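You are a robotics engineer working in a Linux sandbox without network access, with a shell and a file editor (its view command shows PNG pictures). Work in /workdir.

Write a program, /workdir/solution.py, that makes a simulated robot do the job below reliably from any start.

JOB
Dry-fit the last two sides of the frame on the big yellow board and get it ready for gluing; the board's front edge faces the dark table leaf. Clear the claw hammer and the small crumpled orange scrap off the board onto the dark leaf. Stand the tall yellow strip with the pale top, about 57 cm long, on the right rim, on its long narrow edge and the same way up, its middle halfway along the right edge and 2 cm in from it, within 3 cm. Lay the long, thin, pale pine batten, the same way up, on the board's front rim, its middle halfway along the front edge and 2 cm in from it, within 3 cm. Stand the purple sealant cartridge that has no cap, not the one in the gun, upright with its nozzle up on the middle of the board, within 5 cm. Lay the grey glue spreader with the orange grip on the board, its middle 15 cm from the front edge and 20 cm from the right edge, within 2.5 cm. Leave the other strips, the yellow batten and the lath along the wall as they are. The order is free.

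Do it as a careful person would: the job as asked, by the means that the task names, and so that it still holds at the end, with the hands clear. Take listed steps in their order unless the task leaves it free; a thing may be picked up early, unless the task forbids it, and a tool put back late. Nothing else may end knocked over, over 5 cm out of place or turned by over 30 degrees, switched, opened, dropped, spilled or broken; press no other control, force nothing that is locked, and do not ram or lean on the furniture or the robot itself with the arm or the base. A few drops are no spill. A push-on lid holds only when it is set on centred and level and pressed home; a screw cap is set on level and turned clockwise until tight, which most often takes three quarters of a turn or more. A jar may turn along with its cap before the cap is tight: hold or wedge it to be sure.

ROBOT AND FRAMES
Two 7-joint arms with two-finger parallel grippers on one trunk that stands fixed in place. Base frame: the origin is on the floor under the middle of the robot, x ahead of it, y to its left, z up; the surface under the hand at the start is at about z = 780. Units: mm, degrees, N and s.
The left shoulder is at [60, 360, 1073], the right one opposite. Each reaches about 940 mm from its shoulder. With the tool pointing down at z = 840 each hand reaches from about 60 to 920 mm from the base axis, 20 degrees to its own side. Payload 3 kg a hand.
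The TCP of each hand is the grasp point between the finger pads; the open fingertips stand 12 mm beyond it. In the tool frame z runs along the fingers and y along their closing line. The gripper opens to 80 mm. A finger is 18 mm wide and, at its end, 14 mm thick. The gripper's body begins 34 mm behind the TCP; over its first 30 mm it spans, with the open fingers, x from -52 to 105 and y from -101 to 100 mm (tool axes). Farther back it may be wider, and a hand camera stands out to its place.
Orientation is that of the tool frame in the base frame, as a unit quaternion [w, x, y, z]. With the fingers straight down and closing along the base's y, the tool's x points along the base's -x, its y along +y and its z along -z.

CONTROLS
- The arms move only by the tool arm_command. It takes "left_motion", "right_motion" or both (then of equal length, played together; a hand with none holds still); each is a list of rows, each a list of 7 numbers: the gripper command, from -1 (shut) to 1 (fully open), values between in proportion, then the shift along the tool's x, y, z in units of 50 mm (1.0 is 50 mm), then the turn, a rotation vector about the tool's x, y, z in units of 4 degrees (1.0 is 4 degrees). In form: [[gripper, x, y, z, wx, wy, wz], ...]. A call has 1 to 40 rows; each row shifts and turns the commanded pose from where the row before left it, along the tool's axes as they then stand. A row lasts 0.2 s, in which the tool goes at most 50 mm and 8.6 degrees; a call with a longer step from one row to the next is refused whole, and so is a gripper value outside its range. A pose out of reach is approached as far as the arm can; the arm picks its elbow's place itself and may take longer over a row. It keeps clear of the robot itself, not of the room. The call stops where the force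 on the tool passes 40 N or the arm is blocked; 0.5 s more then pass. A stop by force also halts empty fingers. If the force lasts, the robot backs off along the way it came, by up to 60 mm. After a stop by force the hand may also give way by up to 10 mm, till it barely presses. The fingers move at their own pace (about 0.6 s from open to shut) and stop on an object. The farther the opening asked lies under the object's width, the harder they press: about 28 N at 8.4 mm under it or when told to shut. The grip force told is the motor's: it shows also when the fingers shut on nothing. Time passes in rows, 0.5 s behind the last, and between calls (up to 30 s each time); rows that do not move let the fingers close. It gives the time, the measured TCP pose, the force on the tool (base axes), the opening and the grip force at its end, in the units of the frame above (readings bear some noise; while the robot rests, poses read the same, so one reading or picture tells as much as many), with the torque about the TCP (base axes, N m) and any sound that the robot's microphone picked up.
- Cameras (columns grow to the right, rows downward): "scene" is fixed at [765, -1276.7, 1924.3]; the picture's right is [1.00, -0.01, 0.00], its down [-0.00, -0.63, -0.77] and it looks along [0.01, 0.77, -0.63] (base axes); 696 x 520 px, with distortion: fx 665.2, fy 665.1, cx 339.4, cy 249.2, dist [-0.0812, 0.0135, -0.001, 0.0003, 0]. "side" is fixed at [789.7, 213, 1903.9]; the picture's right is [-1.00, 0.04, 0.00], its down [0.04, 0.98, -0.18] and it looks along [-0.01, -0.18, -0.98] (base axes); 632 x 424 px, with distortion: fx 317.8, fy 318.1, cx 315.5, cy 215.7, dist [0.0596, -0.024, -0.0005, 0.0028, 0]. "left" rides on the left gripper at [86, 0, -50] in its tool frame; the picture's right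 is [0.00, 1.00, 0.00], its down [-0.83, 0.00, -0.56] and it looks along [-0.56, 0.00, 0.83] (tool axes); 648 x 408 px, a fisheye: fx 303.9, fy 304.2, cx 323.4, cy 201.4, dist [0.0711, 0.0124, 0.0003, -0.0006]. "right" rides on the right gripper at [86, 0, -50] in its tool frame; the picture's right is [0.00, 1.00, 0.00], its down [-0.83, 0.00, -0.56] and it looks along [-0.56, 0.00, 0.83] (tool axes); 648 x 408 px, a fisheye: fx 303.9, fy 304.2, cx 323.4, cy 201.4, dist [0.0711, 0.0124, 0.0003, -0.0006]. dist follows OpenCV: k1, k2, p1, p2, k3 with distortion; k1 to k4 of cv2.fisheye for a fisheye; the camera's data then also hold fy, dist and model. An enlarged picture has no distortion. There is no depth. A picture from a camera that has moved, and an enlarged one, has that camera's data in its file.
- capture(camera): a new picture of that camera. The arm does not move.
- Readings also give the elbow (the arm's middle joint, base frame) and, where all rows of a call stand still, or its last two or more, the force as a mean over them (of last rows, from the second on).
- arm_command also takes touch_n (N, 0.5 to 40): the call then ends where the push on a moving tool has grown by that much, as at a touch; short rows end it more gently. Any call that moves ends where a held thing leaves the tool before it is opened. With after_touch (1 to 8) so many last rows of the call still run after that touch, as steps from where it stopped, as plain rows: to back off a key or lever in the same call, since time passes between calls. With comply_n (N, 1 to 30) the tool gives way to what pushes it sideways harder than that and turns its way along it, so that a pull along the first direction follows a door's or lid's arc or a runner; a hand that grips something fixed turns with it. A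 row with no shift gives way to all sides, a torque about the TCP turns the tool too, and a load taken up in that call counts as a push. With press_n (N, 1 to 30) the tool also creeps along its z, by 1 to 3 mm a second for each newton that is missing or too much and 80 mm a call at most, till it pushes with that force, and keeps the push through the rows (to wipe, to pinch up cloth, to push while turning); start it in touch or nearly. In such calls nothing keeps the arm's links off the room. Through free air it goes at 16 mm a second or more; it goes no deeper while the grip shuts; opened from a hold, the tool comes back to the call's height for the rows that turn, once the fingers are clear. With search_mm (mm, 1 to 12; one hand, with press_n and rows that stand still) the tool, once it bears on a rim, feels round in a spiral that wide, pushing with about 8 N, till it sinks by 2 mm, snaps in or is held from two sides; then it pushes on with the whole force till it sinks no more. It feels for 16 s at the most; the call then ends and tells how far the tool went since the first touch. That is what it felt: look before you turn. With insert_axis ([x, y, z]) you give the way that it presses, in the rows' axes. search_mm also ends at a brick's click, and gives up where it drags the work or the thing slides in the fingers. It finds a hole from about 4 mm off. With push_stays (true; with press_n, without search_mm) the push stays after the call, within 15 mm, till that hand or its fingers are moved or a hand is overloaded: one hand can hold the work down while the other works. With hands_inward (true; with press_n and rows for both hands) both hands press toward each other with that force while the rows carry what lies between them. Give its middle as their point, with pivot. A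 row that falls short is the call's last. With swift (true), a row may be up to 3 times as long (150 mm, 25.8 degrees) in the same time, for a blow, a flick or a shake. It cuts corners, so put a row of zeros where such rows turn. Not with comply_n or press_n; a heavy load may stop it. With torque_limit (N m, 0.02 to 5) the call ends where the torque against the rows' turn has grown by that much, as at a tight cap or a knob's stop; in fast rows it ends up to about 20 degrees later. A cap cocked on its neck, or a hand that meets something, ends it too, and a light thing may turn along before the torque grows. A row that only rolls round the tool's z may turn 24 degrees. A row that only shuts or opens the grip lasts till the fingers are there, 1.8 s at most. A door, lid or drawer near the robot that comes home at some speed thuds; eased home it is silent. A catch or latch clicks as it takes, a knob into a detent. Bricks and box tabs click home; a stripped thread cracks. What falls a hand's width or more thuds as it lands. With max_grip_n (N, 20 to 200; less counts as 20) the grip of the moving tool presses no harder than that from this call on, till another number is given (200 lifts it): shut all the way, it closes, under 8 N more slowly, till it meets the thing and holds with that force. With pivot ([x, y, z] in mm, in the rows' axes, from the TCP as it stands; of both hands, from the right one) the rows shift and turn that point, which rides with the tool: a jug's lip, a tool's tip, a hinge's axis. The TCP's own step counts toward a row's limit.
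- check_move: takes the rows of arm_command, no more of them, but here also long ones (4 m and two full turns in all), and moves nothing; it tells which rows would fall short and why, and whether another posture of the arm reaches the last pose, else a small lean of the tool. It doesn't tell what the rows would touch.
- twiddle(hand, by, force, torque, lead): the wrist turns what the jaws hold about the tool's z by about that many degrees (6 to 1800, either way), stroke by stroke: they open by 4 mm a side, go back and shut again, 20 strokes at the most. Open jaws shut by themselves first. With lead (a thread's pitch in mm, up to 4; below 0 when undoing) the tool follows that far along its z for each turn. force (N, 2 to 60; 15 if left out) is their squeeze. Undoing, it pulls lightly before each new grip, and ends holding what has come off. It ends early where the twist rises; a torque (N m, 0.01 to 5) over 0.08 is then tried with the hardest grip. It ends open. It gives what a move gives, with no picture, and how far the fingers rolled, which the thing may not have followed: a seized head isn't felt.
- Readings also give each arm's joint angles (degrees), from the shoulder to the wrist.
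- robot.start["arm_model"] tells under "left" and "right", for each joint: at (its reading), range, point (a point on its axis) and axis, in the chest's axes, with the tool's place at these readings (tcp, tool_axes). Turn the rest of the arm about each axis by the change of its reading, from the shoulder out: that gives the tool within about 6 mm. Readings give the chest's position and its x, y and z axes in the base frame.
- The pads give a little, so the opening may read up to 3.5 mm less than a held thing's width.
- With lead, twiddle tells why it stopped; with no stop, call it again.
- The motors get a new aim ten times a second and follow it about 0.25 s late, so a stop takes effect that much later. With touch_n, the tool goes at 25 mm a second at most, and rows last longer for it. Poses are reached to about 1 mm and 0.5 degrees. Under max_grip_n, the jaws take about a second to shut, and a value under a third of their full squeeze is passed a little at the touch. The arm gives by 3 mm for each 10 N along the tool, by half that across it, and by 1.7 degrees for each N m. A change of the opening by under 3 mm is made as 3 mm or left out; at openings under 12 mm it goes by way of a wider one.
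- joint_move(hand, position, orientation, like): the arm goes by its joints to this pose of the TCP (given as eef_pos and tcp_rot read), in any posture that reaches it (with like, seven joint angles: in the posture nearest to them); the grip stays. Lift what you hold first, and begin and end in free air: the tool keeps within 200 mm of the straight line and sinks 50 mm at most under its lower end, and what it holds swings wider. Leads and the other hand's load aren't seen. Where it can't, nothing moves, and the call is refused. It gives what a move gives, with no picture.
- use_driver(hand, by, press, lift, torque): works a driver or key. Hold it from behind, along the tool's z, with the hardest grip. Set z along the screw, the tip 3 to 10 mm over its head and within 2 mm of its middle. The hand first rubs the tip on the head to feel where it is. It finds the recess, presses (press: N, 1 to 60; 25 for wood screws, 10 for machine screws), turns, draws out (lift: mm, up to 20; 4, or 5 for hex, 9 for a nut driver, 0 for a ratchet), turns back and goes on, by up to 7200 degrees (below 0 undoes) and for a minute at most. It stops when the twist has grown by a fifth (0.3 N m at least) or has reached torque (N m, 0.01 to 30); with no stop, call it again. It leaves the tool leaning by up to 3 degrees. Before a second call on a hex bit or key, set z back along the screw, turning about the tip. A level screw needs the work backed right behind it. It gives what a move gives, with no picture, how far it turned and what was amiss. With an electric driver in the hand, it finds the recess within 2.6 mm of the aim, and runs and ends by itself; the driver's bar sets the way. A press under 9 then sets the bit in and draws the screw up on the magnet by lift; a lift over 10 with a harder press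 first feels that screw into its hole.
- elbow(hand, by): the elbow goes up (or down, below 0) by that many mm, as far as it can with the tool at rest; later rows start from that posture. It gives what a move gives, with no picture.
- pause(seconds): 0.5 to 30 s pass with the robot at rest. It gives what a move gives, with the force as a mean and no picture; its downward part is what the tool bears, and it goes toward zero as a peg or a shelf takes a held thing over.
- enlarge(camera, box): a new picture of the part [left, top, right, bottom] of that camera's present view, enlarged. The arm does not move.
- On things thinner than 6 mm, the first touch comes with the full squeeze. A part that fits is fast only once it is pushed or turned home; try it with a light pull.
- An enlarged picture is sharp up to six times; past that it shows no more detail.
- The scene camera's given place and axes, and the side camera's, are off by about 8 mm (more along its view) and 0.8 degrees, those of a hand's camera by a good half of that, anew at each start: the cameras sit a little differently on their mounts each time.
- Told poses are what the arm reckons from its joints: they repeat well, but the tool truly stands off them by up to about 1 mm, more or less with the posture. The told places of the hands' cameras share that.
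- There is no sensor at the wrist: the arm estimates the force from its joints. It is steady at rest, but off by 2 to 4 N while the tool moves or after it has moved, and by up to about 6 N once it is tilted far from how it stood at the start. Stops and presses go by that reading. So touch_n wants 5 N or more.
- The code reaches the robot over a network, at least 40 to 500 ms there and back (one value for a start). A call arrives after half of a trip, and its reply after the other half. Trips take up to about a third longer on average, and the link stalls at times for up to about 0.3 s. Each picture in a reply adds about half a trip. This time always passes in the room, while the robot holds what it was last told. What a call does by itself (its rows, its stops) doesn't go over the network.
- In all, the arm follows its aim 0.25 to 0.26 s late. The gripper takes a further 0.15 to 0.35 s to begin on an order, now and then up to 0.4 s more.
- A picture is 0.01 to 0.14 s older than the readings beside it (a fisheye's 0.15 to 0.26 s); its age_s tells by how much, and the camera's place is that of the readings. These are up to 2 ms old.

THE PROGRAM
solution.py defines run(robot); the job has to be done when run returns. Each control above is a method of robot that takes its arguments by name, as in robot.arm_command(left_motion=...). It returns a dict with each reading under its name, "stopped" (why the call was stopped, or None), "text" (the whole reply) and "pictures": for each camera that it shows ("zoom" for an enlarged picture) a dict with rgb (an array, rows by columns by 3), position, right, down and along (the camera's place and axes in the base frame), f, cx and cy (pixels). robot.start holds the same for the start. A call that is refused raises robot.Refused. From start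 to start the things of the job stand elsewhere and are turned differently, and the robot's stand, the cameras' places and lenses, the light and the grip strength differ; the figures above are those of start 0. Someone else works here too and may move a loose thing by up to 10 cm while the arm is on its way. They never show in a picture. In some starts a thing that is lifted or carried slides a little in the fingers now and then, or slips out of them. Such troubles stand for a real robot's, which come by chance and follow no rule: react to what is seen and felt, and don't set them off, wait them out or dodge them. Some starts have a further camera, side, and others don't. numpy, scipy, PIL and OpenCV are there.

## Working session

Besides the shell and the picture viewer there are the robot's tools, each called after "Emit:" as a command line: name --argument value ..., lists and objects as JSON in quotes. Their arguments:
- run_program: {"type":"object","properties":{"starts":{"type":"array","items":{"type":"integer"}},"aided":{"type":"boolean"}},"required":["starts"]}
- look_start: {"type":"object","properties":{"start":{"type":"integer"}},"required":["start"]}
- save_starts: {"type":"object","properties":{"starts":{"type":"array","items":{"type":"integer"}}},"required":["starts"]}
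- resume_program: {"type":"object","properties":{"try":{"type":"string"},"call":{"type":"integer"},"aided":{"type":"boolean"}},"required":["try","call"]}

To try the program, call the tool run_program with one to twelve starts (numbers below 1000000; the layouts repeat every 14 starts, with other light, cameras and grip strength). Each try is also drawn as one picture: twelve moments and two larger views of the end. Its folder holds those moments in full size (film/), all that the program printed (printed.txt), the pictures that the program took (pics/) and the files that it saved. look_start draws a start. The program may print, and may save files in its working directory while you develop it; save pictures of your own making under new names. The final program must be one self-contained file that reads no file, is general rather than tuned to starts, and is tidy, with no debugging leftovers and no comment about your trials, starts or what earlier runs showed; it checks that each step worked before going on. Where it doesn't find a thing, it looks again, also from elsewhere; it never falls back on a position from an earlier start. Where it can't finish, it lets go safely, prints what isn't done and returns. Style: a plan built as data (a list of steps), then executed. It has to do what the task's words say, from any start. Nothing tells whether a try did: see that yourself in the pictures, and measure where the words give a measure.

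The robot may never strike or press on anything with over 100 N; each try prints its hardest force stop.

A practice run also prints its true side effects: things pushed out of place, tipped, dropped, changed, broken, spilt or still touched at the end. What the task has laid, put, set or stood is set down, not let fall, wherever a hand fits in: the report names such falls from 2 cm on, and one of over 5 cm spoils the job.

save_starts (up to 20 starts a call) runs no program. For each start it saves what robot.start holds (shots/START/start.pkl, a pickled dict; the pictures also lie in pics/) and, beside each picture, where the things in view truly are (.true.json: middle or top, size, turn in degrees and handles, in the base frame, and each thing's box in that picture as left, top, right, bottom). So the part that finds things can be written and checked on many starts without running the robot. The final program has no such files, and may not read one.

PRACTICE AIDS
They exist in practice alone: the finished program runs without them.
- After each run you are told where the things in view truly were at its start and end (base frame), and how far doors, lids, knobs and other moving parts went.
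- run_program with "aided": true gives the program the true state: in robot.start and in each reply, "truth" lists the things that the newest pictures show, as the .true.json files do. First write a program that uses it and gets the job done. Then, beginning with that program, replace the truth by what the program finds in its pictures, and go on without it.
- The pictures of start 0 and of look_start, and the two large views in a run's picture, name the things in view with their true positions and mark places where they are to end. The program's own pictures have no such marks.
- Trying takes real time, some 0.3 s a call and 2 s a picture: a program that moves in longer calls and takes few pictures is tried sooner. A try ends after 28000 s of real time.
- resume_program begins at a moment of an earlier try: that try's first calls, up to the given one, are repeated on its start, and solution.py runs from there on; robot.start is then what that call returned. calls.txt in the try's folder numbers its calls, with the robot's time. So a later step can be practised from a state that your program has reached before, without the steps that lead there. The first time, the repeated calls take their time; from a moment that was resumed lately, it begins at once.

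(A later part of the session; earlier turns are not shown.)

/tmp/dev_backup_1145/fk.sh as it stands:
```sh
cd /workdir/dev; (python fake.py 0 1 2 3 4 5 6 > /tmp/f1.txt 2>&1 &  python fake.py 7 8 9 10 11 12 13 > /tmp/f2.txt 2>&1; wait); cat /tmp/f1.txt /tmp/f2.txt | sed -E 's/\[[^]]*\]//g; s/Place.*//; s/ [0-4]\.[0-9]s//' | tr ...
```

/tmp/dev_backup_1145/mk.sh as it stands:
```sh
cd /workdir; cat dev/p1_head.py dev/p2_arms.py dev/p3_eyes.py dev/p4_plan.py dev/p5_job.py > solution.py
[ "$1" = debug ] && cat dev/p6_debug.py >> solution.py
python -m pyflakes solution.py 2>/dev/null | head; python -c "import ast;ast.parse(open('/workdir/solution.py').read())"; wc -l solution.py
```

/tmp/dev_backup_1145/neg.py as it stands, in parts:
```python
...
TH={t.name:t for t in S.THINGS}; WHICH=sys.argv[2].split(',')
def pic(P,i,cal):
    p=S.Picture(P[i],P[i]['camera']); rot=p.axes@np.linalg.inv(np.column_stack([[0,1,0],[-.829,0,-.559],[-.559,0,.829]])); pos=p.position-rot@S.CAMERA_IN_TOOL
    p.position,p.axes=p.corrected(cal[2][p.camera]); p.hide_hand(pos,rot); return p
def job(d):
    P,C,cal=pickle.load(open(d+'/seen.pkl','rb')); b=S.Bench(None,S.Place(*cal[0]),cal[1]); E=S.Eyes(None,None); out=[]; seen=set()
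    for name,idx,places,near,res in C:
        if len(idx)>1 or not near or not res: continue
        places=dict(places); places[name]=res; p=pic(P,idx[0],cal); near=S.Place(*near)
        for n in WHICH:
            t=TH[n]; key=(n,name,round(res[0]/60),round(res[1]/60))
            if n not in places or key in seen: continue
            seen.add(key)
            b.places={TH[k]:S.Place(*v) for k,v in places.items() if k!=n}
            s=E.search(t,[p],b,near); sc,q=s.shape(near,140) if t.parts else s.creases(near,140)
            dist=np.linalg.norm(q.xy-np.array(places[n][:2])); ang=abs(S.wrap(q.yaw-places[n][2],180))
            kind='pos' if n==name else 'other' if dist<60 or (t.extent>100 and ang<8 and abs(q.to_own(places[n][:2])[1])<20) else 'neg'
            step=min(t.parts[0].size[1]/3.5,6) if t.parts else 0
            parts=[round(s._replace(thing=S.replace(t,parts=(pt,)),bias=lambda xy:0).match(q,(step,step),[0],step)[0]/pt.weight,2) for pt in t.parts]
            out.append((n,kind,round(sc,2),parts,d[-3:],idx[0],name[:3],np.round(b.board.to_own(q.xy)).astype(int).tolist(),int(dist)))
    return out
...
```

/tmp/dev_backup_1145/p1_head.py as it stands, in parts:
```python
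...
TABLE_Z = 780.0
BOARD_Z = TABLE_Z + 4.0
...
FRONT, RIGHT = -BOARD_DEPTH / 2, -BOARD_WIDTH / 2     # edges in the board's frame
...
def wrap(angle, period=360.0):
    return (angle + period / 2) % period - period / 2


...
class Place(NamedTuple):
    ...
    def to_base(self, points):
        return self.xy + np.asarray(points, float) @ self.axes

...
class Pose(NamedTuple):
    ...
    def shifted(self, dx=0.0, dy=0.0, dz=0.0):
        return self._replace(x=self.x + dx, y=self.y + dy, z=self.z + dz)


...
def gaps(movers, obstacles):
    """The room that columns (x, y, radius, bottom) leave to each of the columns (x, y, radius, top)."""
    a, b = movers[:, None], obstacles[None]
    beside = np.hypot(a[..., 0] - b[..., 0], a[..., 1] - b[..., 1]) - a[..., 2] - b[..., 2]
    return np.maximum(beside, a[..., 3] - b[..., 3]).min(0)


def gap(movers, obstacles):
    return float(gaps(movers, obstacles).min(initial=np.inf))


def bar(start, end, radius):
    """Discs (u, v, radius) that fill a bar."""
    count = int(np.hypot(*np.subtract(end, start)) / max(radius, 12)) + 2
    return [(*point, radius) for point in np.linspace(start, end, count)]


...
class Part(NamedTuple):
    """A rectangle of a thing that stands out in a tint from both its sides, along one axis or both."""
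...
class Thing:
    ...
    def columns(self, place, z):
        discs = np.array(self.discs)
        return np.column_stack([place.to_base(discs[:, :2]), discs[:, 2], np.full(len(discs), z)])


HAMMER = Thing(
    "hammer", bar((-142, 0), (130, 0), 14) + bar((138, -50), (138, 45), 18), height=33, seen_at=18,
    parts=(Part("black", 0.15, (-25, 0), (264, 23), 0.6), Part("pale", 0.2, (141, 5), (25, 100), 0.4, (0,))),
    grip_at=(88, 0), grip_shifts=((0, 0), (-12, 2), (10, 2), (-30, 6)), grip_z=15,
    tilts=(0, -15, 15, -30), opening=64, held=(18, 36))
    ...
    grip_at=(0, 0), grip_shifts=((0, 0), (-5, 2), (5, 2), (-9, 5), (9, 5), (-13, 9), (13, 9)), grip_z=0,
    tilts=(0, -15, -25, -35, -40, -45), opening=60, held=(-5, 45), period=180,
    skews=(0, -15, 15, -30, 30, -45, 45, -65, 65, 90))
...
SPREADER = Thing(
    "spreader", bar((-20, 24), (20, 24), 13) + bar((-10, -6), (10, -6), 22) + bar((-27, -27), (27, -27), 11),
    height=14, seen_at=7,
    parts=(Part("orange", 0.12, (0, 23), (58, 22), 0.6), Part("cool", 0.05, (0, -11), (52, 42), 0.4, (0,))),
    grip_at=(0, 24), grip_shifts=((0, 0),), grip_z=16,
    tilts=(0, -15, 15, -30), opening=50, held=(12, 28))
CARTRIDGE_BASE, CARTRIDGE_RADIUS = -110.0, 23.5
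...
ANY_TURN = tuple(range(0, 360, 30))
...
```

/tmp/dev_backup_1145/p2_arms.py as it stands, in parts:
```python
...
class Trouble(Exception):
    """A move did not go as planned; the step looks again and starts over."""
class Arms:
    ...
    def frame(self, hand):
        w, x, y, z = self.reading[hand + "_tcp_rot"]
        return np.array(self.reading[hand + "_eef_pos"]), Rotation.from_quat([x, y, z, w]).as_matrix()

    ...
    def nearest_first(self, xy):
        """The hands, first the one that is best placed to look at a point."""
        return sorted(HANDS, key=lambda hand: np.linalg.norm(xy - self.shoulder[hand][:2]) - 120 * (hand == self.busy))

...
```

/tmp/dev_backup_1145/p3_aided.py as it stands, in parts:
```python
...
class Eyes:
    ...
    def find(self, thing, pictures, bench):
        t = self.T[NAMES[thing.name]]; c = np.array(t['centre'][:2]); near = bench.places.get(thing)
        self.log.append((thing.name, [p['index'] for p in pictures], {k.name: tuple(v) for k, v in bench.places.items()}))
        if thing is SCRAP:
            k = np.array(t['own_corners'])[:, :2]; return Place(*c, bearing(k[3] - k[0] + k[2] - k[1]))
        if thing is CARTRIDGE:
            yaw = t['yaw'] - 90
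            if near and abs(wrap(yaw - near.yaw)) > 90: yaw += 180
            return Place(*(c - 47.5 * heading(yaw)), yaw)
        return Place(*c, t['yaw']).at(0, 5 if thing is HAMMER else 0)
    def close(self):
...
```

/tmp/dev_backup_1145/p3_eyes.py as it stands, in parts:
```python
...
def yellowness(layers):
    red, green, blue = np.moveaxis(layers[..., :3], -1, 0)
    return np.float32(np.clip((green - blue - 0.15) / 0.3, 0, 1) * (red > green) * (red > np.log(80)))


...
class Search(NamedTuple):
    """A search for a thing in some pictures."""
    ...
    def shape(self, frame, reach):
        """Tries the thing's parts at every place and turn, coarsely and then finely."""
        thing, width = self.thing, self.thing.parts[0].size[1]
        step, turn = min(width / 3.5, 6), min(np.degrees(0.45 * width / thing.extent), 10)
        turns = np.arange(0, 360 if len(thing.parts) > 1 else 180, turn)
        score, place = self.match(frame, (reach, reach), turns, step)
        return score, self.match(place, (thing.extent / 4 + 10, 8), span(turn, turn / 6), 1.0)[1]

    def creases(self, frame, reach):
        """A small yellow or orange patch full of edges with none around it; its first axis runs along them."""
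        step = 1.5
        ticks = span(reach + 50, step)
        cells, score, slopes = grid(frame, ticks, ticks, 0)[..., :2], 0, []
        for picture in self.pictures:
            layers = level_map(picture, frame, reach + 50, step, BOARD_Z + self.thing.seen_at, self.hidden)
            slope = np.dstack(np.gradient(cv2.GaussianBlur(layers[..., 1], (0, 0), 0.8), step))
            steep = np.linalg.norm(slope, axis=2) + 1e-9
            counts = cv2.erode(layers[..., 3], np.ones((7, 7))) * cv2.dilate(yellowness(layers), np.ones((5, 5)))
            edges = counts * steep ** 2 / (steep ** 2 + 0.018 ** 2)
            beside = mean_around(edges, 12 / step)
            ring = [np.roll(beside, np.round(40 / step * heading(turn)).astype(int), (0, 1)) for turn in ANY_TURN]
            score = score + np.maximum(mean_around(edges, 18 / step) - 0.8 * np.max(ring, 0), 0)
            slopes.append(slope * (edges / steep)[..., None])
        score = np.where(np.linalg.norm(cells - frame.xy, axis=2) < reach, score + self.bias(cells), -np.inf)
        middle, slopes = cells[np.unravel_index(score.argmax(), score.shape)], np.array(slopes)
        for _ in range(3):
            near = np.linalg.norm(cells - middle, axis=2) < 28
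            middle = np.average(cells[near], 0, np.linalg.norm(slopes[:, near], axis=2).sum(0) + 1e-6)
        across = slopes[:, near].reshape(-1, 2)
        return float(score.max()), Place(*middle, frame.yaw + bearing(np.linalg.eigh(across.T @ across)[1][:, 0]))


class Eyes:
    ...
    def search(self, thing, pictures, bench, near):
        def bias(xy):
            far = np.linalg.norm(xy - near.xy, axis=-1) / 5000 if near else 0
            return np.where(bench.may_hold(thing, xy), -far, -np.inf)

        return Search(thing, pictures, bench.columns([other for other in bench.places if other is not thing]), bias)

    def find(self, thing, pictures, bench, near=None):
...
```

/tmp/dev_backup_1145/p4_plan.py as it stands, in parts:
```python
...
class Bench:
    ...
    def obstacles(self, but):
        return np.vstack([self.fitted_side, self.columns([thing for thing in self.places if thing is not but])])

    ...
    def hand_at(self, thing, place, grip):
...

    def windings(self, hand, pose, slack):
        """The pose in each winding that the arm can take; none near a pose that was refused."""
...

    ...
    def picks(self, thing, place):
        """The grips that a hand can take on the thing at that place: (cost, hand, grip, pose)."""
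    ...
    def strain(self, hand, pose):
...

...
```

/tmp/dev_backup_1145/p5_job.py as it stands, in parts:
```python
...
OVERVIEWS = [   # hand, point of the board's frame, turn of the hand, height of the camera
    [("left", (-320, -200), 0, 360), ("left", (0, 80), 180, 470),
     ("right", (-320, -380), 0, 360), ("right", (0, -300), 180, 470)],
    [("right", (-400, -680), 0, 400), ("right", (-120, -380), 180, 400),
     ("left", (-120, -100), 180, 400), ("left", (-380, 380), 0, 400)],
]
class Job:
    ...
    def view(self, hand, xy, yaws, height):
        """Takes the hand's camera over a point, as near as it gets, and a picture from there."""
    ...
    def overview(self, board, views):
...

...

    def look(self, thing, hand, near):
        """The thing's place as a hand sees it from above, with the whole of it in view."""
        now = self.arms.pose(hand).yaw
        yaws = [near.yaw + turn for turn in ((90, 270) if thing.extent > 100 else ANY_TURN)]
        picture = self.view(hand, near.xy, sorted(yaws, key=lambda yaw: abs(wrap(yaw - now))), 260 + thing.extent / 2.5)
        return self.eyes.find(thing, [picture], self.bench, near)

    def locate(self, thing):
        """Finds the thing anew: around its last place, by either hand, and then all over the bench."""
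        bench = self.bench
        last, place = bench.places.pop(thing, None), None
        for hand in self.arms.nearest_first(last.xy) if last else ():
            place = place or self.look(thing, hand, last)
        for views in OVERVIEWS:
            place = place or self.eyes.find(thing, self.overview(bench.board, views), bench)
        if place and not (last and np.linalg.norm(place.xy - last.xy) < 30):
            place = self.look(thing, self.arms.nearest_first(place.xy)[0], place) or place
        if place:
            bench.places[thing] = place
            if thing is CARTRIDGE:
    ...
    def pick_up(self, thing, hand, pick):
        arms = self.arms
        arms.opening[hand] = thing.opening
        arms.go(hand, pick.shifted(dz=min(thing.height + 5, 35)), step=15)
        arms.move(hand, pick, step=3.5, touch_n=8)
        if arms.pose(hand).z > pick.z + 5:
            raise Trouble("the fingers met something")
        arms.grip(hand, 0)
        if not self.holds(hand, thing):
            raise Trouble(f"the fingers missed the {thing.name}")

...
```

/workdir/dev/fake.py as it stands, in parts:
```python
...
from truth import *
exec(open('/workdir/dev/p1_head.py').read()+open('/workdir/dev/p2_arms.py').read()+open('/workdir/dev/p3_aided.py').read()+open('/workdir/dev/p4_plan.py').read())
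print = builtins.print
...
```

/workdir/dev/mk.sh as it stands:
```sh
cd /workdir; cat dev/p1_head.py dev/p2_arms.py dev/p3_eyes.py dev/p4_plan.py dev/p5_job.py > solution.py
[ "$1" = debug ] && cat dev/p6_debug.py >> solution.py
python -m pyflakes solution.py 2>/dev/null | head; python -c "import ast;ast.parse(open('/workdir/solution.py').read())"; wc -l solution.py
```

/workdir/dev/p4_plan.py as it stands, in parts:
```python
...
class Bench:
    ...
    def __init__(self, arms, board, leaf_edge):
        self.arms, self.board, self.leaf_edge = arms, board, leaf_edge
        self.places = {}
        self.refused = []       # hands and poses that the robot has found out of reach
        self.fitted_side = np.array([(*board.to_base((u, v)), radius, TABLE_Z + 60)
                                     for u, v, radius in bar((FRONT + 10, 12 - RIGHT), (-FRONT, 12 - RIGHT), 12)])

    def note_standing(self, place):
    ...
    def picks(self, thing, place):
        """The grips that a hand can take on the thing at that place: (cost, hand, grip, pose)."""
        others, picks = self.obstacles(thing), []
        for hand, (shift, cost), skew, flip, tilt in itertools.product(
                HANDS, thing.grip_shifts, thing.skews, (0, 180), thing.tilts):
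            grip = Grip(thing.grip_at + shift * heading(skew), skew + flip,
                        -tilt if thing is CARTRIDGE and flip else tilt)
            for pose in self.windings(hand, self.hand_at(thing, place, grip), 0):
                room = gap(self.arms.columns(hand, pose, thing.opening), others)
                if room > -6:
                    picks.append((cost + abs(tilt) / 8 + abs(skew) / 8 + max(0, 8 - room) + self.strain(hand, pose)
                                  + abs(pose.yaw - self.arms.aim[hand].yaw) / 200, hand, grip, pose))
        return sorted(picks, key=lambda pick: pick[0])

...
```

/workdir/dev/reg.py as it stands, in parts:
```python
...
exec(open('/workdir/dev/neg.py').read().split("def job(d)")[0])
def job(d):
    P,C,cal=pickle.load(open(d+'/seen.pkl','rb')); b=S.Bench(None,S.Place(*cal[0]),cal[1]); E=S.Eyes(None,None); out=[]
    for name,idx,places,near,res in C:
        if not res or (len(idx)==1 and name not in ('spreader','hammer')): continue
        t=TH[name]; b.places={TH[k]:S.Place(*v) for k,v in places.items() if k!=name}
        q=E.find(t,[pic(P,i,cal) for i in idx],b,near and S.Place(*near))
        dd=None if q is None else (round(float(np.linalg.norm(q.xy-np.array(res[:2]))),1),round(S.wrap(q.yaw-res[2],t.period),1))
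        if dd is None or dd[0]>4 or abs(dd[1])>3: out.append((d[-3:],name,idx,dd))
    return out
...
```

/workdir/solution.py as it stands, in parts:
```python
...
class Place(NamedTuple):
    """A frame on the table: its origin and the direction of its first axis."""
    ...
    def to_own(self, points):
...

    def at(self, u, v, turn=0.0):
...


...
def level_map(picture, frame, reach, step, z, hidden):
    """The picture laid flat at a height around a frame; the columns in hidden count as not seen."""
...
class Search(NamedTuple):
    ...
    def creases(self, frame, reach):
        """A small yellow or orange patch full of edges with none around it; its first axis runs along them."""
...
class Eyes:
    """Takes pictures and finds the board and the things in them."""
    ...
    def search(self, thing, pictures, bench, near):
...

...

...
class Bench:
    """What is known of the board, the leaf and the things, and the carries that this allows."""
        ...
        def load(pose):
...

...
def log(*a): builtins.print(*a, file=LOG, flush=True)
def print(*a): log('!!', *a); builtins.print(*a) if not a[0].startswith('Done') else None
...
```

View /tmp/a.png

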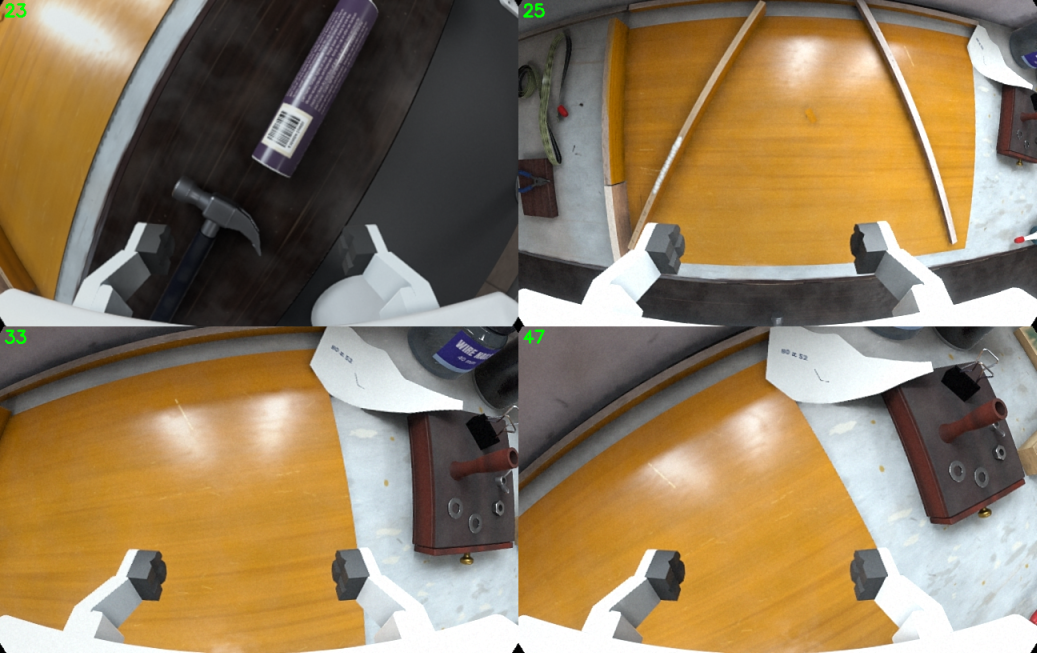

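```bash
cd /workdir && sed -n 53,75p runs/028_start3/log.txt | cut -c1-150
```

```text
clear the scrap onto the leaf 264.8
  find scrap [20] l 0.59 [69, 1, 26.7] off [-2, 0, -1.9]
  find scrap [21] l 0.59 [72, 2, -163.7] off [3, 0, -10.4]
  carry 3.1 left [846, 213, 799, -153, -15] 3 10 [332, 691, 795, -60, -15]
    picked dz 0.0 w 1.8 10.5
    t=288 left [775, 213, 809, -153, -15] w 1.8 0.0 [1.2, -0.3, 0.3]  []
    t=288 SLID [41, 21, 25.5] tilt None z 786.0 w 0.0 7
    t=288 INJECT scrap 0 30 [775, 213, 809, -153, -15] 0.0 
    t=294 SLID [-232, 384, -63.0] tilt None z 786.0 w 0.0 26
    t=298 SLID [-447, -216, -116.5] tilt None z 786.0 w 0.0 14
    t=300 SLID [4, 2, -13.2] tilt None z 786.0 w 0.0 6
    put dz 1.4 w 0.0 False
  find scrap [22] l 0.00 None 
  find scrap [23] r 0.00 None 
    t=326 twist left [505, 11, 1051, 0, -30] [-97, -38, 113, 90, 42, 106, 12]
    t=336 twist left [504, 11, 1053, 0, -30] [-97, -37, 114, 90, 40, 105, 12]
    t=343 twist left [717, 280, 1160, -175, -30] [-112, -7, 118, 112, -1, 36, -166]
    t=344 twist left [725, 291, 1164, -180, -30] [-116, -8, 120, 110, 6, 36, -177]
    t=348 twist left [390, 650, 1061, -139, 0] [-150, 44, 117, 137, -40, 72, -148]
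  find scrap [24, 25, 26, 27] l 0.39 [227, -378, 172.5] 
  find scrap [28] r 0.12 None 
lay the batten on the front rim 382.1
  find batten [29] r 0.50 [40, -222, 25.1] off [6, -8, 2.3]
```

```bash
cd /workdir && sh dev/mk.sh && for d in runs/01[6-9]_* runs/022_* runs/028_*; do awk '/^clear the scrap/{f=1} /^lay the bat/{f=0} f&&/picked/{printf "%s/%s ", $5,$6} f&&/put dz/{printf "->%s  ", $5}' $d/log.txt; done; echo
cat > dev/scr.py <<'E'
import sys; sys.argv=[sys.argv[0],'/workdir/solution.py','x']
exec(open('/workdir/dev/neg.py').read().split("def job(d)")[0])
P,C,cal=pickle.load(open('/workdir/runs/028_start3/seen.pkl','rb')); b=S.Bench(None,S.Place(*cal[0]),cal[1]); E=S.Eyes(None,None)
ims=[]
for name,idx,places,near,res in C:
    if name=='scrap' and len(idx)==4 and idx[0]<30:
        b.places={TH[k]:S.Place(*v) for k,v in places.items() if k!=name}
        for c in ((67,0),(0,0),(227,-378)):
            f=b.board.at(*c)
            for sub in [idx]+[[i] for i in idx]:
                s=E.search(S.SCRAP,[pic(P,i,cal) for i in sub],b,None); sc,q=s.creases(f,60)
                print(c,sub,round(sc,2),np.round(b.board.to_own(q.xy)),end=' | ')
            print()
E
python dev/scr.py
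```

```text
1262 solution.py
1.6/41.0 ->1.6  1.6/30.3 ->1.6  1.8/5.7 ->1.8  1.7/34.6 ->1.7  1.6/40.1 ->1.6  1.6/31.0 ->1.6  1.7/35.3 ->1.7  23.5/34.8 ->23.5  2.0/8.3 ->1.7  1.8/44.9 ->1.8  2.0/6.4 ->2.0  1.9/12.8 ->1.9  1.5/37.9 ->1.5  1.7/39.1 ->1.7  1.8/33.9 ->1.8  1.7/23.9 ->1.7  1.7/39.2 ->1.7  1.7/31.6 ->1.7  1.5/42.0 ->1.5  1.7/28.1 ->1.7  1.8/24.2 ->1.8  1.6/30.2 ->1.6  1.8/7.1 ->1.8  1.7/28.2 ->0.0  1.7/27.5 ->1.7  1.6/44.5 ->0.0  1.6/43.6 ->1.6  1.6/36.5 ->0.0  1.6/35.8 ->1.6  1.7/25.4 ->0.0  1.7/27.2 ->1.7  1.8/10.5 ->0.0  1.6/35.8 ->0.0  1.6/36.0 ->1.6  
(67, 0) [2, 3, 4, 5] 1.14 [67.  1.] | (67, 0) [2] 0.0 [  8. -12.] | (67, 0) [3] 0.53 [68.  2.] | (67, 0) [4] 0.0 [  8. -12.] | (67, 0) [5] 0.62 [67. -1.] | 
(0, 0) [2, 3, 4, 5] 0.93 [67.  0.] | (0, 0) [2] 0.0 [-59. -12.] | (0, 0) [3] 0.42 [67.  2.] | (0, 0) [4] 0.0 [ 14. -17.] | (0, 0) [5] 0.51 [66. -1.] | 
(227, -378) [2, 3, 4, 5] 0.32 [ 222. -379.] | (227, -378) [2] 0.0 [ 168. -390.] | (227, -378) [3] 0.3 [ 242. -380.] | (227, -378) [4] 0.0 [ 168. -390.] | (227, -378) [5] 0.22 [ 219. -374.] | 
(67, 0) [24, 25, 26, 27] 0.16 [44. -1.] | (67, 0) [24] 0.0 [  8. -12.] | (67, 0) [25] 0.07 [42.  5.] | (67, 0) [26] 0.0 [  8. -12.] | (67, 0) [27] 0.12 [45. -7.] | 
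(0, 0) [24, 25, 26, 27] 0.16 [44. -1.] | (0, 0) [24] 0.0 [11.  3.] | (0, 0) [25] 0.07 [42.  5.] | (0, 0) [26] 0.0 [14. -3.] | (0, 0) [27] 0.12 [45. -7.] | 
(227, -378) [24, 25, 26, 27] 0.4 [ 226. -378.] | (227, -378) [24] 0.0 [ 168. -390.] | (227, -378) [25] 0.31 [ 241. -380.] | (227, -378) [26] 0.0 [ 168. -390.] | (227, -378) [27] 0.24 [ 223. -373.] | awk: fatal: cannot open file `runs/017_start119/log.txt' for reading: No such file or directory
awk: fatal: cannot open file `runs/018_start119/log.txt' for reading: No such file or directory
```

```bash
cd /workdir && for s in 0 1 2 7 12; do echo == $s; awk '/^clear the scrap/{f=1} /^lay the bat/{if(f) exit} f&&/find|INJECT|picked|!!/{print}' runs/028_start$s/log.txt | cut -c1-120; done; python dev/neg.py solution.py scrap 2
```

```text
== 0
  find scrap [21] l 0.58 [69, 2, 25.2] off [-2, 0, -3.0]
  find scrap [22] l 0.60 [71, 2, -159.5] off [2, 0, -4.8]
    picked dz -0.4 w 1.7 28.2
    t=289 INJECT scrap 0 6 [895, 162, 824, -155, -40] 0.0 
  find scrap [23] l 0.00 None 
  find scrap [24] r 0.00 None 
  find scrap [25, 26, 27, 28] l 0.90 [68, 2, -146.9] 
  find scrap [29] l 0.55 [70, 2, 33.1] off [-2, 1, 0.0]
  find scrap [30] l 0.53 [68, 3, -148.5] off [-1, 2, -1.6]
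    picked dz -0.1 w 1.7 27.5
  find scrap [31] l 0.40 [-441, 533, -80.7] off [1, -3, -20.7]
== 1
  find scrap [21] l 0.60 [69, 3, 25.9] off [-1, -2, -3.9]
  find scrap [22] l 0.61 [69, 3, -157.7] off [0, 0, -3.7]
    picked dz -0.1 w 1.6 44.5
    t=323 INJECT scrap 0 6 [937, 162, 823, -184, -45] 0.0 
  find scrap [23] l 0.00 None 
  find scrap [24] r 0.00 None 
  find scrap [25, 26, 27, 28] l 0.95 [77, 4, 178.3] 
  find scrap [29] l 0.50 [75, 7, 3.8] off [2, -3, 5.5]
  find scrap [30] l 0.52 [76, 7, -174.2] off [1, 0, 2.0]
    picked dz -0.2 w 1.6 43.6
  find scrap [31] l 0.57 [-439, 532, -89.2] off [1, -4, 0.8]
== 2
  find scrap [19] l 0.59 [71, 3, 26.1] off [-3, 0, -1.9]
  find scrap [20] l 0.60 [73, 3, -162.6] off [2, -1, -8.7]
    picked dz -0.1 w 1.7 25.4
    t=266 INJECT scrap 15 30 [654, 465, 810, -124, -25] 0.0 
  find scrap [21] l 0.00 None 
  find scrap [22] r 0.00 None 
  find scrap [23, 24, 25, 26] l 1.06 [-150, 178, -130.4] 
  find scrap [27] l 0.44 [-150, 183, 51.8] off [-3, -3, 2.2]
  find scrap [28] l 0.48 [-149, 185, -131.0] off [3, 1, -2.8]
    picked dz 0.5 w 1.7 27.2
  find scrap [29] l 0.67 [-450, 432, -115.9] off [-2, 7, 4.1]
== 7
  find scrap [17] l 0.60 [70, 2, 24.7] off [-2, -1, -2.8]
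  find scrap [18] l 0.60 [70, 1, -157.8] off [0, -1, -2.5]
    picked dz -0.1 w 1.6 35.8
    t=230 INJECT scrap 12 30 [730, 451, 810, -126, -45] 0.0 
  find scrap [19] l 0.00 None 
  find scrap [20] r 0.00 None 
  find scrap [21, 22, 23, 24] l 1.07 [-120, 156, -124.3] 
  find scrap [25] l 0.44 [-118, 164, 59.1] off [-7, -2, 3.4]
  find scrap [26] l 0.48 [-116, 165, -118.3] off [2, -1, 2.6]
    picked dz 0.0 w 1.6 36.0
  find scrap [27] l 0.48 [-443, 427, -118.8] off [-3, -1, 1.2]
== 12
  find scrap [17] l 0.59 [66, 2, 26.6] off [1, -2, 1.3]
  find scrap [18] l 0.60 [70, 3, -160.3] off [4, -1, -6.9]
    picked dz -0.4 w 1.6 36.5
    t=234 INJECT scrap 8 30 [731, 399, 810, -134, -25] 0.0 
  find scrap [19] l 0.00 None 
  find scrap [20] r 0.00 None 
  find scrap [21, 22, 23, 24] l 1.06 [-69, 110, 170.4] 
  find scrap [25] l 0.48 [-71, 113, 16.3] off [2, -3, 25.9]
  find scrap [26] l 0.51 [-67, 104, -172.5] off [1, -9, -8.8]
    picked dz -0.3 w 1.6 35.8
  find scrap [27] l 0.40 [-427, 426, -159.8] off [12, -9, -9.8]
scrap POS 13 [0.35, 0.35, 0.37, 0.38, 0.41] med 0.49 far [] parts min []
   NEG 75 over 7
      0.25 [] 149 16 str [-58, 329] 352
      0.23 [] 147 16 str [-59, 327] 350
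      0.22 [] 144 16 str [-58, 326] 349
      0.16 [] 144 28 spr [-241, -400] 945
      0.15 [] 149 6 ham [5, -196] 205
      0.15 [] 142 28 spr [-238, -401] 852
      0.14 [] 144 30 spr [-238, -400] 946
      0.13 [] 152 25 str [-68, -390] 900
      0.13 [] 142 6 ham [-61, -2] 128
```

```bash
cd /workdir && grep -H "None" runs/01[2-9]_*/log.txt runs/02[0-7]_*/log.txt | grep find | cut -c1-110; grep -h "find" runs/01[69]_*/log.txt runs/022_*/log.txt | awk '{n=split($0,a,"] "); split(a[2],b," "); k=$2 (index(a[1],",")?"-overview":"-close"); c[k]++; if(!(k in m)||b[2]<m[k]) m[k]=b[2]} END{for(k in c) print k,c[k],m[k]}' | sort
```

```text
runs/019_start121/log.txt:  find hammer [45] l 0.09 None 
runs/019_start121/log.txt:  find hammer [46] r 0.00 None 
runs/019_start124/log.txt:  find hammer [42] l 0.11 None 
runs/019_start133/log.txt:  find hammer [40] l 0.12 None 
batten-close 89 0.47
batten-overview 22 0.98
cartridge-close 88 0.38
cartridge-overview 22 0.61
hammer-close 92 0.00
hammer-overview 23 0.53
scrap-close 110 0.23
scrap-overview 22 1.07
spreader-close 136 0.38
spreader-overview 22 1.15
strip-close 171 0.19
strip-overview 22 0.72
```

```bash
cd /workdir && python - <<'E'
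import re
def sub(f,a,b):
    s=open(f).read(); assert s.count(a)==1,(f,a,s.count(a)); open(f,'w').write(s.replace(a,b))
sub('dev/p1_head.py','''    "spreader", bar((-20, 24), (20, 24), 13) + bar((-10, -6), (10, -6), 22) + bar((-27, -27), (27, -27), 11),
    height=14, seen_at=7,
    parts=(Part("orange", 0.12, (0, 23), (58, 22), 0.6), Part("cool", 0.05, (0, -11), (52, 42), 0.4, (0,))),
    grip_at=(0, 24), grip_shifts=((0, 0),), grip_z=16,
    tilts=(0, -15, 15, -30), opening=50, held=(12, 28))''','''    "spreader", bar((24, -20), (24, 20), 13) + bar((-6, -10), (-6, 10), 22) + bar((-27, -27), (-27, 27), 11),
    height=14, seen_at=7,
    parts=(Part("orange", 0.12, (23, 0), (22, 58), 0.6, (0,)), Part("cool", 0.05, (-11, 0), (42, 52), 0.4)),
    grip_at=(24, 0), grip_shifts=((0, 0),), grip_z=14,
    tilts=(0, -15, 15, -30), opening=80, held=(48, 66))''')
sub('dev/p1_head.py','held=(-5, 45)','held=(0.7, 45)')
sub('dev/p3_eyes.py','thing, width = self.thing, self.thing.parts[0].size[1]','thing, width = self.thing, min(self.thing.parts[0].size)')
sub('dev/p3_eyes.py','''        return Search(thing, pictures, bench.columns([other for other in bench.places if other is not thing]), bias)
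''','''        hidden = bench.columns([other for other in bench.places if other is not thing])
        return Search(thing, pictures, hidden if thing.parts else np.vstack([hidden, bench.outline]), bias)
''')
sub('dev/p4_plan.py','''        self.refused = []       # hands and poses that the robot has found out of reach
        self.fitted_side = np.array([(*board.to_base((u, v)), radius, TABLE_Z + 60)
                                     for u, v, radius in bar((FRONT + 10, 12 - RIGHT), (-FRONT, 12 - RIGHT), 12)])
''','''        self.refused = []       # hands and poses that the robot has found out of reach or blocked
        corners = [(FRONT, -RIGHT), (FRONT, RIGHT), (-FRONT, RIGHT), (-FRONT, -RIGHT)]
        self.outline = np.vstack([self.wall(*edge, 6, BOARD_Z) for edge in zip(corners, corners[1:])])
        self.fitted_side = self.wall((FRONT + 10, 12 - RIGHT), (-FRONT, 12 - RIGHT), 12, TABLE_Z + 60)

    def wall(self, start, end, radius, top):
        """Columns along a line of the board's frame."""
        return np.array([(*self.board.to_base((u, v)), radius, top) for u, v, _ in bar(start, end, radius)])
''')
sub('dev/p4_plan.py','''            for pose in self.windings(hand, self.hand_at(thing, place, grip), 0):
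                room = gap(self.arms.columns(hand, pose, thing.opening), others)
                if room > -6:
                    picks.append((cost + abs(tilt) / 8 + abs(skew) / 8 + max(0, 8 - room) + self.strain(hand, pose)
                                  + abs(pose.yaw - self.arms.aim[hand].yaw) / 200, hand, grip, pose))
''','''            level = self.hand_at(thing, place, grip)
            propped = max(low[gaps(np.array([[level.x, level.y, 8, 0]]), low) < 0, 3] - BOARD_Z, default=0)
            for pose in self.windings(hand, level.shifted(dz=propped), 0):
                room = gap(self.arms.columns(hand, pose, thing.opening), others)
                if room > -6:
                    awkward = (abs(tilt) + abs(skew)) / 8 + abs(pose.yaw - self.arms.aim[hand].yaw) / 200
                    picks.append((cost + awkward + propped + max(0, 8 - room) + self.strain(hand, pose),
                                  hand, grip, pose))
''')
sub('dev/p4_plan.py','''        others, picks = self.obstacles(thing), []
        for hand, (shift''','''        others, picks = self.obstacles(thing), []
        low = others[others[:, 3] < BOARD_Z + 25]       # what it may have come to lie on
        for hand, (shift''')
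sub('dev/p5_job.py','''    def look(self, thing, hand, near):
        """The thing's place as a hand sees it from above, with the whole of it in view."""
        now = self.arms.pose(hand).yaw
        yaws = [near.yaw + turn for turn in ((90, 270) if thing.extent > 100 else ANY_TURN)]
        picture = self.view(hand, near.xy, sorted(yaws, key=lambda yaw: abs(wrap(yaw - now))), 260 + thing.extent / 2.5)
        return self.eyes.find(thing, [picture], self.bench, near)

    def locate(self, thing):
        """Finds the thing anew: around its last place, by either hand, and then all over the bench."""
        bench = self.bench
        last, place = bench.places.pop(thing, None), None
        for hand in self.arms.nearest_first(last.xy) if last else ():
            place = place or self.look(thing, hand, last)
        for views in OVERVIEWS:
            place = place or self.eyes.find(thing, self.overview(bench.board, views), bench)
        if place and not (last and np.linalg.norm(place.xy - last.xy) < 30):
            place = self.look(thing, self.arms.nearest_first(place.xy)[0], place) or place
        if place:
''','''    def look(self, thing, near):
        """The thing's place as either hand sees the whole of it from above; None if it is not around there."""
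        for hand in self.arms.nearest_first(near.xy):
            yaws = [near.yaw + turn for turn in ((90, 270) if thing.extent > 100 else ANY_TURN)]
            yaws.sort(key=lambda yaw: abs(wrap(yaw - self.arms.pose(hand).yaw)))
            picture = self.view(hand, near.xy, yaws, 260 + thing.extent / 2.5)
            place = self.eyes.find(thing, [picture], self.bench, near)
            if place:
                return place
        return None

    def locate(self, thing):
        """Finds the thing anew: around its last place, and else wherever an overview hints at it."""
        bench = self.bench
        near = bench.places.pop(thing, None)
        place = near and self.look(thing, near)
        for views in OVERVIEWS:
            if not place:
                near = self.eyes.find(thing, self.overview(bench.board, views), bench)
                place = near and self.look(thing, near)
        if place and np.linalg.norm(place.xy - near.xy) > 30:
            place = self.look(thing, place) or place
        if place:
''')
sub('dev/p5_job.py','''            raise Trouble("the fingers met something")''','''            self.bench.refused.append((hand, pick))
            raise Trouble("the fingers met something")''')
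sub('dev/p3_aided.py',"return Place(*c, t['yaw']).at(0, 5 if thing is HAMMER else 0)","return Place(*c, t['yaw']).at(0, 5 if thing is HAMMER else 0, 90 if thing is SPREADER else 0)")
E
sh dev/mk.sh; sed -i 's/q=E.find(t,\[pic(P,i,cal) for i in idx\],b,near and S.Place(\*near))/q=E.find(t,[pic(P,i,cal) for i in idx],b,near and S.Place(*near)); res=(res[0],res[1],res[2]+90) if name=="spreader" and OLD(d) else res/; s/b.places={TH\[k\]:S.Place(\*v) for k,v in places.items() if k!=name}/b.places={TH[k]:S.Place(*v).at(0,0,90*(k=="spreader" and OLD(d))) for k,v in places.items() if k!=name}/; s/^def job(d):/OLD=lambda d:int(d.split("\/")[-1][:3])<=28\ndef job(d):/; s/name not in (.spreader.,.hammer.)/name not in ("spreader","scrap")/' dev/reg.py; cat dev/reg.py; sh dev/fk.sh
```

```text
1278 solution.py
import sys; sys.argv=[sys.argv[0],'/workdir/solution.py','x']
exec(open('/workdir/dev/neg.py').read().split("def job(d)")[0])
OLD=lambda d:int(d.split("/")[-1][:3])<=28
def job(d):
    P,C,cal=pickle.load(open(d+'/seen.pkl','rb')); b=S.Bench(None,S.Place(*cal[0]),cal[1]); E=S.Eyes(None,None); out=[]
    for name,idx,places,near,res in C:
        if not res or (len(idx)==1 and name not in ("spreader","scrap")): continue
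        t=TH[name]; b.places={TH[k]:S.Place(*v).at(0,0,90*(k=="spreader" and OLD(d))) for k,v in places.items() if k!=name}
        q=E.find(t,[pic(P,i,cal) for i in idx],b,near and S.Place(*near)); res=(res[0],res[1],res[2]+90) if name=="spreader" and OLD(d) else res
        dd=None if q is None else (round(float(np.linalg.norm(q.xy-np.array(res[:2]))),1),round(S.wrap(q.yaw-res[2],t.period),1))
        if dd is None or dd[0]>4 or abs(dd[1])>3: out.append((d[-3:],name,idx,dd))
    return out
print(sum(mp.Pool(2).map(job,sorted(glob.glob('/workdir/runs/022_*')+glob.glob('/workdir/runs/019_*'))),[]))

0: | ham 1.7 R 3 10 o87  | car 1.0 R 2 40 o30 | strip 2.9 L 2 10 o30 | scrap 6.8 L 3 10 o0 | batten 5.1 R 2 10 o80 | strip relay 2.1 L 2 10 o15 | strip 1.0 R 2 10 o0 | spr 0.5 L 3 40 o24 | car 0.8 L 8 40 o30
1: | ham 1.7 R 3 10 o87  | car 1.0 R 2 40 o30 | strip 6.6 L 2 10 o74 | scrap relay 21.1 L 2 10 o8 34.9s | scrap 2.4 L 3 10 o0 | batten 7.1 R 2 10 o120 | spr 0.2 R 2 14 o24 | strip relay 7.7 L 2 10 o75 | strip 4.8 R 2 10 o45 | spr 0.3 R 2 40 o24 | car 0.4 L 8 40 o30
2: | ham 0.8 R 3 10 o87  | car 1.0 R 2 40 o30 | strip 2.8 L 2 10 o30 | scrap 4.5 L 2 10 o0 | batten 6.1 L 2 10 o39 | strip relay 10.1 L 2 10 o15 | strip 1.9 R 2 10 o0 | spr 1.0 R 3 40 o24 | car 0.8 L 9 40 o30
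3: | ham 0.8 R 3 10 o87  | car 2.0 R 2 40 o30 | strip 0.4 L 2 10 o0 | scrap 3.6 L 3 10 o0 | batten 4.1 R 2 10 o59 | strip relay 1.3 L 2 10 o0 | strip 0.7 R 2 10 o0 | spr 0.2 R 2 40 o24 | car 0.6 L 9 40 o30
4: | ham 1.7 R 3 10 o87  | car 1.0 R 2 40 o30 | strip 0.4 L 2 10 o0 | scrap 4.0 L 3 10 o0 | batten 3.1 R 2 10 o39 | strip relay 0.8 L 2 10 o0 6.2s | strip 0.9 R 2 10 o0 | spr 0.8 L 4 40 o24 | car 0.3 L 8 40 o30
5: | ham 0.7 R 3 10 o87  | car 1.0 R 2 40 o30 | strip 1.9 L 2 10 o15 | scrap 5.9 L 2 10 o0 | batten 6.1 R 2 10 o100 | strip relay 3.0 L 2 10 o15 | strip 1.5 R 2 10 o0 | spr 0.2 R 2 40 o23 | car 0.6 L 8 40 o30
6: | ham 0.8 R 3 10 o87  | car 1.0 R 2 40 o30 | strip 2.9 L 2 10 o30 | scrap 4.5 L 2 10 o0 | batten 6.1 L 2 10 o39 | spr 4.8 L 2 14 o24 | strip relay 4.0 L 2 10 o30 | strip 2.2 R 2 10 o0 | spr 0.5 L 3 40 o24 | car 1.0 L 9 40 o30
7: | ham 2.5 L 3 10 o87  | car 1.0 R 3 14 o30 | strip 8.5 L 2 10 o89 | scrap 14.3 L 2 10 o0 | batten 9.1 R 2 10 o159 | strip relay 9.0 L 2 10 o90 | strip 7.1 R 2 10 o75 | spr 0.5 L 3 40 o23 | car 1.0 L 9 40 o30
8: | ham 0.8 R 3 10 o87  | car 1.0 R 2 40 o30 | strip 1.8 L 2 10 o15 | scrap 5.8 L 2 10 o0 | batten 6.1 R 2 10 o100 | strip relay 2.4 L 2 10 o15 | strip 3.5 R 2 10 o30 | spr 0.1 R 3 40 o24 | car 0.4 L 8 40 o30
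9: | ham 0.8 R 3 10 o87  | car 1.0 R 2 40 o30 | strip 0.4 L 2 10 o0 | scrap 3.6 L 3 10 o0 | batten 4.1 R 2 10 o59 | strip relay 1.1 L 2 10 o0 | strip 0.8 R 2 10 o0 | spr 0.9 R 4 40 o23 | car 0.5 L 8 40 o30
10: | ham 1.8 R 3 36 o87  | car 1.0 R 2 40 o30 | strip 0.4 L 2 10 o0 | scrap 4.0 L 3 10 o0 | batten 3.1 R 2 10 o39 | strip relay 0.7 L 2 10 o0 | strip 1.0 R 2 10 o0 | spr 0.1 R 2 40 o23 | car 0.3 L 8 40 o30
11: | ham 0.8 R 3 10 o87  | car 2.0 R 2 40 o30 | strip 0.3 L 2 10 o0 | scrap 3.3 L 2 10 o0 | batten 2.9 L 2 10 o39 | strip relay 1.8 L 2 10 o0 | strip 0.7 R 2 10 o0 | spr 11.8 L 2 40 o24 | car 0.6 L 9 40 o30
12: | ham 3.6 L 3 10 o87  | car 3.0 R 2 40 o30 | strip 3.2 L 2 10 o30 | scrap 4.5 L 2 10 o0 | batten 6.1 L 2 10 o39 | strip relay 4.1 L 2 10 o30 | strip 2.2 R 2 10 o0 | spr 7.0 L 2 40 o23 | car 0.4 L 9 40 o30
13: | ham 1.8 R 3 10 o87  | car 1.0 R 2 40 o30 | strip 2.9 L 2 10 o30 | scrap 6.8 L 3 10 o0 | batten 5.1 R 2 10 o80 | strip relay 2.1 L 2 10 o15 | strip 1.0 R 2 10 o0 | spr 0.4 L 3 40 o24 | car 0.6 L 8 40 o30
```

```bash
cd /workdir && timeout 570 python dev/reg.py; python dev/scr.py | tail -3
```

```text
[('133', 'cartridge', [2, 3, 4, 5], (5.0, np.float64(1.9))), ('145', 'spreader', [2, 3, 4, 5], (1.5, np.float64(3.3))), ('150', 'strip', [2, 3, 4, 5], (6.6, np.float64(0.6)))]
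(67, 0) [24, 25, 26, 27] 0.16 [44. -1.] | (67, 0) [24] 0.0 [  8. -12.] | (67, 0) [25] 0.07 [42.  5.] | (67, 0) [26] 0.0 [  8. -12.] | (67, 0) [27] 0.12 [45. -7.] | 
(0, 0) [24, 25, 26, 27] 0.16 [44. -1.] | (0, 0) [24] 0.0 [11.  3.] | (0, 0) [25] 0.07 [42.  5.] | (0, 0) [26] 0.0 [14. -3.] | (0, 0) [27] 0.12 [45. -7.] | 
(227, -378) [24, 25, 26, 27] 0.32 [ 221. -366.] | (227, -378) [24] 0.0 [ 168. -390.] | (227, -378) [25] 0.14 [ 224. -365.] | (227, -378) [26] 0.0 [ 168. -390.] | (227, -378) [27] 0.19 [ 220. -365.] | 
```

```bash
cd /workdir && python - <<'E'
def sub(f,a,b):
    s=open(f).read(); assert s.count(a)==1,(f,a,s.count(a)); open(f,'w').write(s.replace(a,b))
sub('dev/p3_eyes.py','''        hidden = bench.columns([other for other in bench.places if other is not thing])
        return Search(thing, pictures, hidden if thing.parts else np.vstack([hidden, bench.outline]), bias)
''','''        return Search(thing, pictures, bench.columns([other for other in bench.places if other is not thing]), bias)
''')
sub('dev/p4_plan.py','''        corners = [(FRONT, -RIGHT), (FRONT, RIGHT), (-FRONT, RIGHT), (-FRONT, -RIGHT)]
        self.outline = np.vstack([self.wall(*edge, 6, BOARD_Z) for edge in zip(corners, corners[1:])])
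        self.fitted_side = self.wall((FRONT + 10, 12 - RIGHT), (-FRONT, 12 - RIGHT), 12, TABLE_Z + 60)

    def wall(self, start, end, radius, top):
        """Columns along a line of the board's frame."""
        return np.array([(*self.board.to_base((u, v)), radius, top) for u, v, _ in bar(start, end, radius)])
''','''        self.fitted_side = np.array([(*board.to_base((u, v)), radius, TABLE_Z + 60)
                                     for u, v, radius in bar((FRONT + 10, 12 - RIGHT), (-FRONT, 12 - RIGHT), 12)])
''')
sub('dev/p3_eyes.py','''            counts = cv2.erode(layers[..., 3], np.ones((7, 7))) * cv2.dilate(yellowness(layers), np.ones((5, 5)))
''','''            grey = layers[..., 2] > np.maximum(layers[..., 0] - 0.12, np.log(130))      # the bench, paper
            counts = cv2.erode(layers[..., 3] * ~grey, np.ones((7, 7)))
            counts *= cv2.dilate(yellowness(layers), np.ones((5, 5)))
''')
E
sh dev/mk.sh;  python dev/scr.py | tail -6; sed -i 's/b.places={TH\[k\]:S.Place(\*v) for k,v in places.items() if k!=n}/b.places={TH[k]:S.Place(*v).at(0,0,90*(k=="spreader" and int(d.split("\/")[-1][:3])<=28)) for k,v in places.items() if k!=n}/' dev/neg.py; python dev/neg.py solution.py scrap 1
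```

```text
1274 solution.py
(67, 0) [2, 3, 4, 5] 1.14 [67.  1.] | (67, 0) [2] 0.0 [  8. -12.] | (67, 0) [3] 0.53 [68.  2.] | (67, 0) [4] 0.0 [  8. -12.] | (67, 0) [5] 0.62 [67. -1.] | 
(0, 0) [2, 3, 4, 5] 0.93 [67.  0.] | (0, 0) [2] 0.0 [-59. -12.] | (0, 0) [3] 0.42 [67.  2.] | (0, 0) [4] 0.0 [ 8. -0.] | (0, 0) [5] 0.51 [66. -1.] | 
(227, -378) [2, 3, 4, 5] 0.23 [ 218. -368.] | (227, -378) [2] 0.0 [ 168. -390.] | (227, -378) [3] 0.19 [ 236. -374.] | (227, -378) [4] 0.0 [ 168. -390.] | (227, -378) [5] 0.16 [ 212. -349.] | 
(67, 0) [24, 25, 26, 27] 0.16 [44. -1.] | (67, 0) [24] 0.0 [  8. -12.] | (67, 0) [25] 0.07 [42.  5.] | (67, 0) [26] 0.0 [  8. -12.] | (67, 0) [27] 0.12 [45. -7.] | 
(0, 0) [24, 25, 26, 27] 0.16 [44. -1.] | (0, 0) [24] 0.0 [11.  3.] | (0, 0) [25] 0.07 [42.  5.] | (0, 0) [26] 0.0 [14. -3.] | (0, 0) [27] 0.12 [45. -7.] | 
(227, -378) [24, 25, 26, 27] 0.25 [ 222. -367.] | (227, -378) [24] 0.0 [ 168. -390.] | (227, -378) [25] 0.19 [ 236. -373.] | (227, -378) [26] 0.0 [ 168. -390.] | (227, -378) [27] 0.16 [ 216. -344.] | 
scrap POS 25 [0.35, 0.35, 0.37, 0.38, 0.38] med 0.56 far [] parts min []
   NEG 149 over 14
      0.25 [] 149 16 str [-58, 329] 352
      0.24 [] 141 16 str [-58, 332] 353
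      0.22 [] 148 16 str [-58, 325] 348
      0.21 [] 153 16 str [-58, 327] 349
      0.15 [] 148 6 ham [-55, -4] 121
      0.14 [] 143 6 ham [0, -198] 208
      0.13 [] 141 6 ham [-61, -2] 127
```

```bash
cd /workdir && cat > dev/scr2.py <<'E'
import sys; sys.argv=[sys.argv[0],'/workdir/solution.py','x']
exec(open('/workdir/dev/neg.py').read().split("def job(d)")[0])
rows=[]
for d,i,c in (('028_start3',25,(222,-367)),('028_start3',27,(222,-367)),('028_start3',25,(10,0)),('028_start3',27,(10,0)),('022_start149',16,(-58,329))):
    P,C,cal=pickle.load(open('/workdir/runs/%s/seen.pkl'%d,'rb')); b=S.Bench(None,S.Place(*cal[0]),cal[1])
    L=S.level_map(pic(P,i,cal),b.board.at(*c),110,1.5,788,np.zeros((0,4)))
    rgb=np.clip(np.exp(L[...,:3])-10,0,255).astype(np.uint8)[...,::-1]
    steep=np.linalg.norm(np.dstack(np.gradient(cv2.GaussianBlur(L[...,1],(0,0),0.8),1.5)),axis=2)
    grey=L[...,2]>np.maximum(L[...,0]-0.12,np.log(130))
    e=cv2.erode(L[...,3]*~grey,np.ones((7,7)))*cv2.dilate(S.yellowness(L),np.ones((5,5)))*steep**2/(steep**2+0.018**2)
    rows.append(np.vstack([rgb,np.dstack([np.uint8(e*255)]*3)]))
cv2.imwrite('/tmp/a.png',cv2.resize(np.hstack(rows),None,fx=1.4,fy=1.4))
E
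python dev/scr2.py
```

```text
(no output)
```

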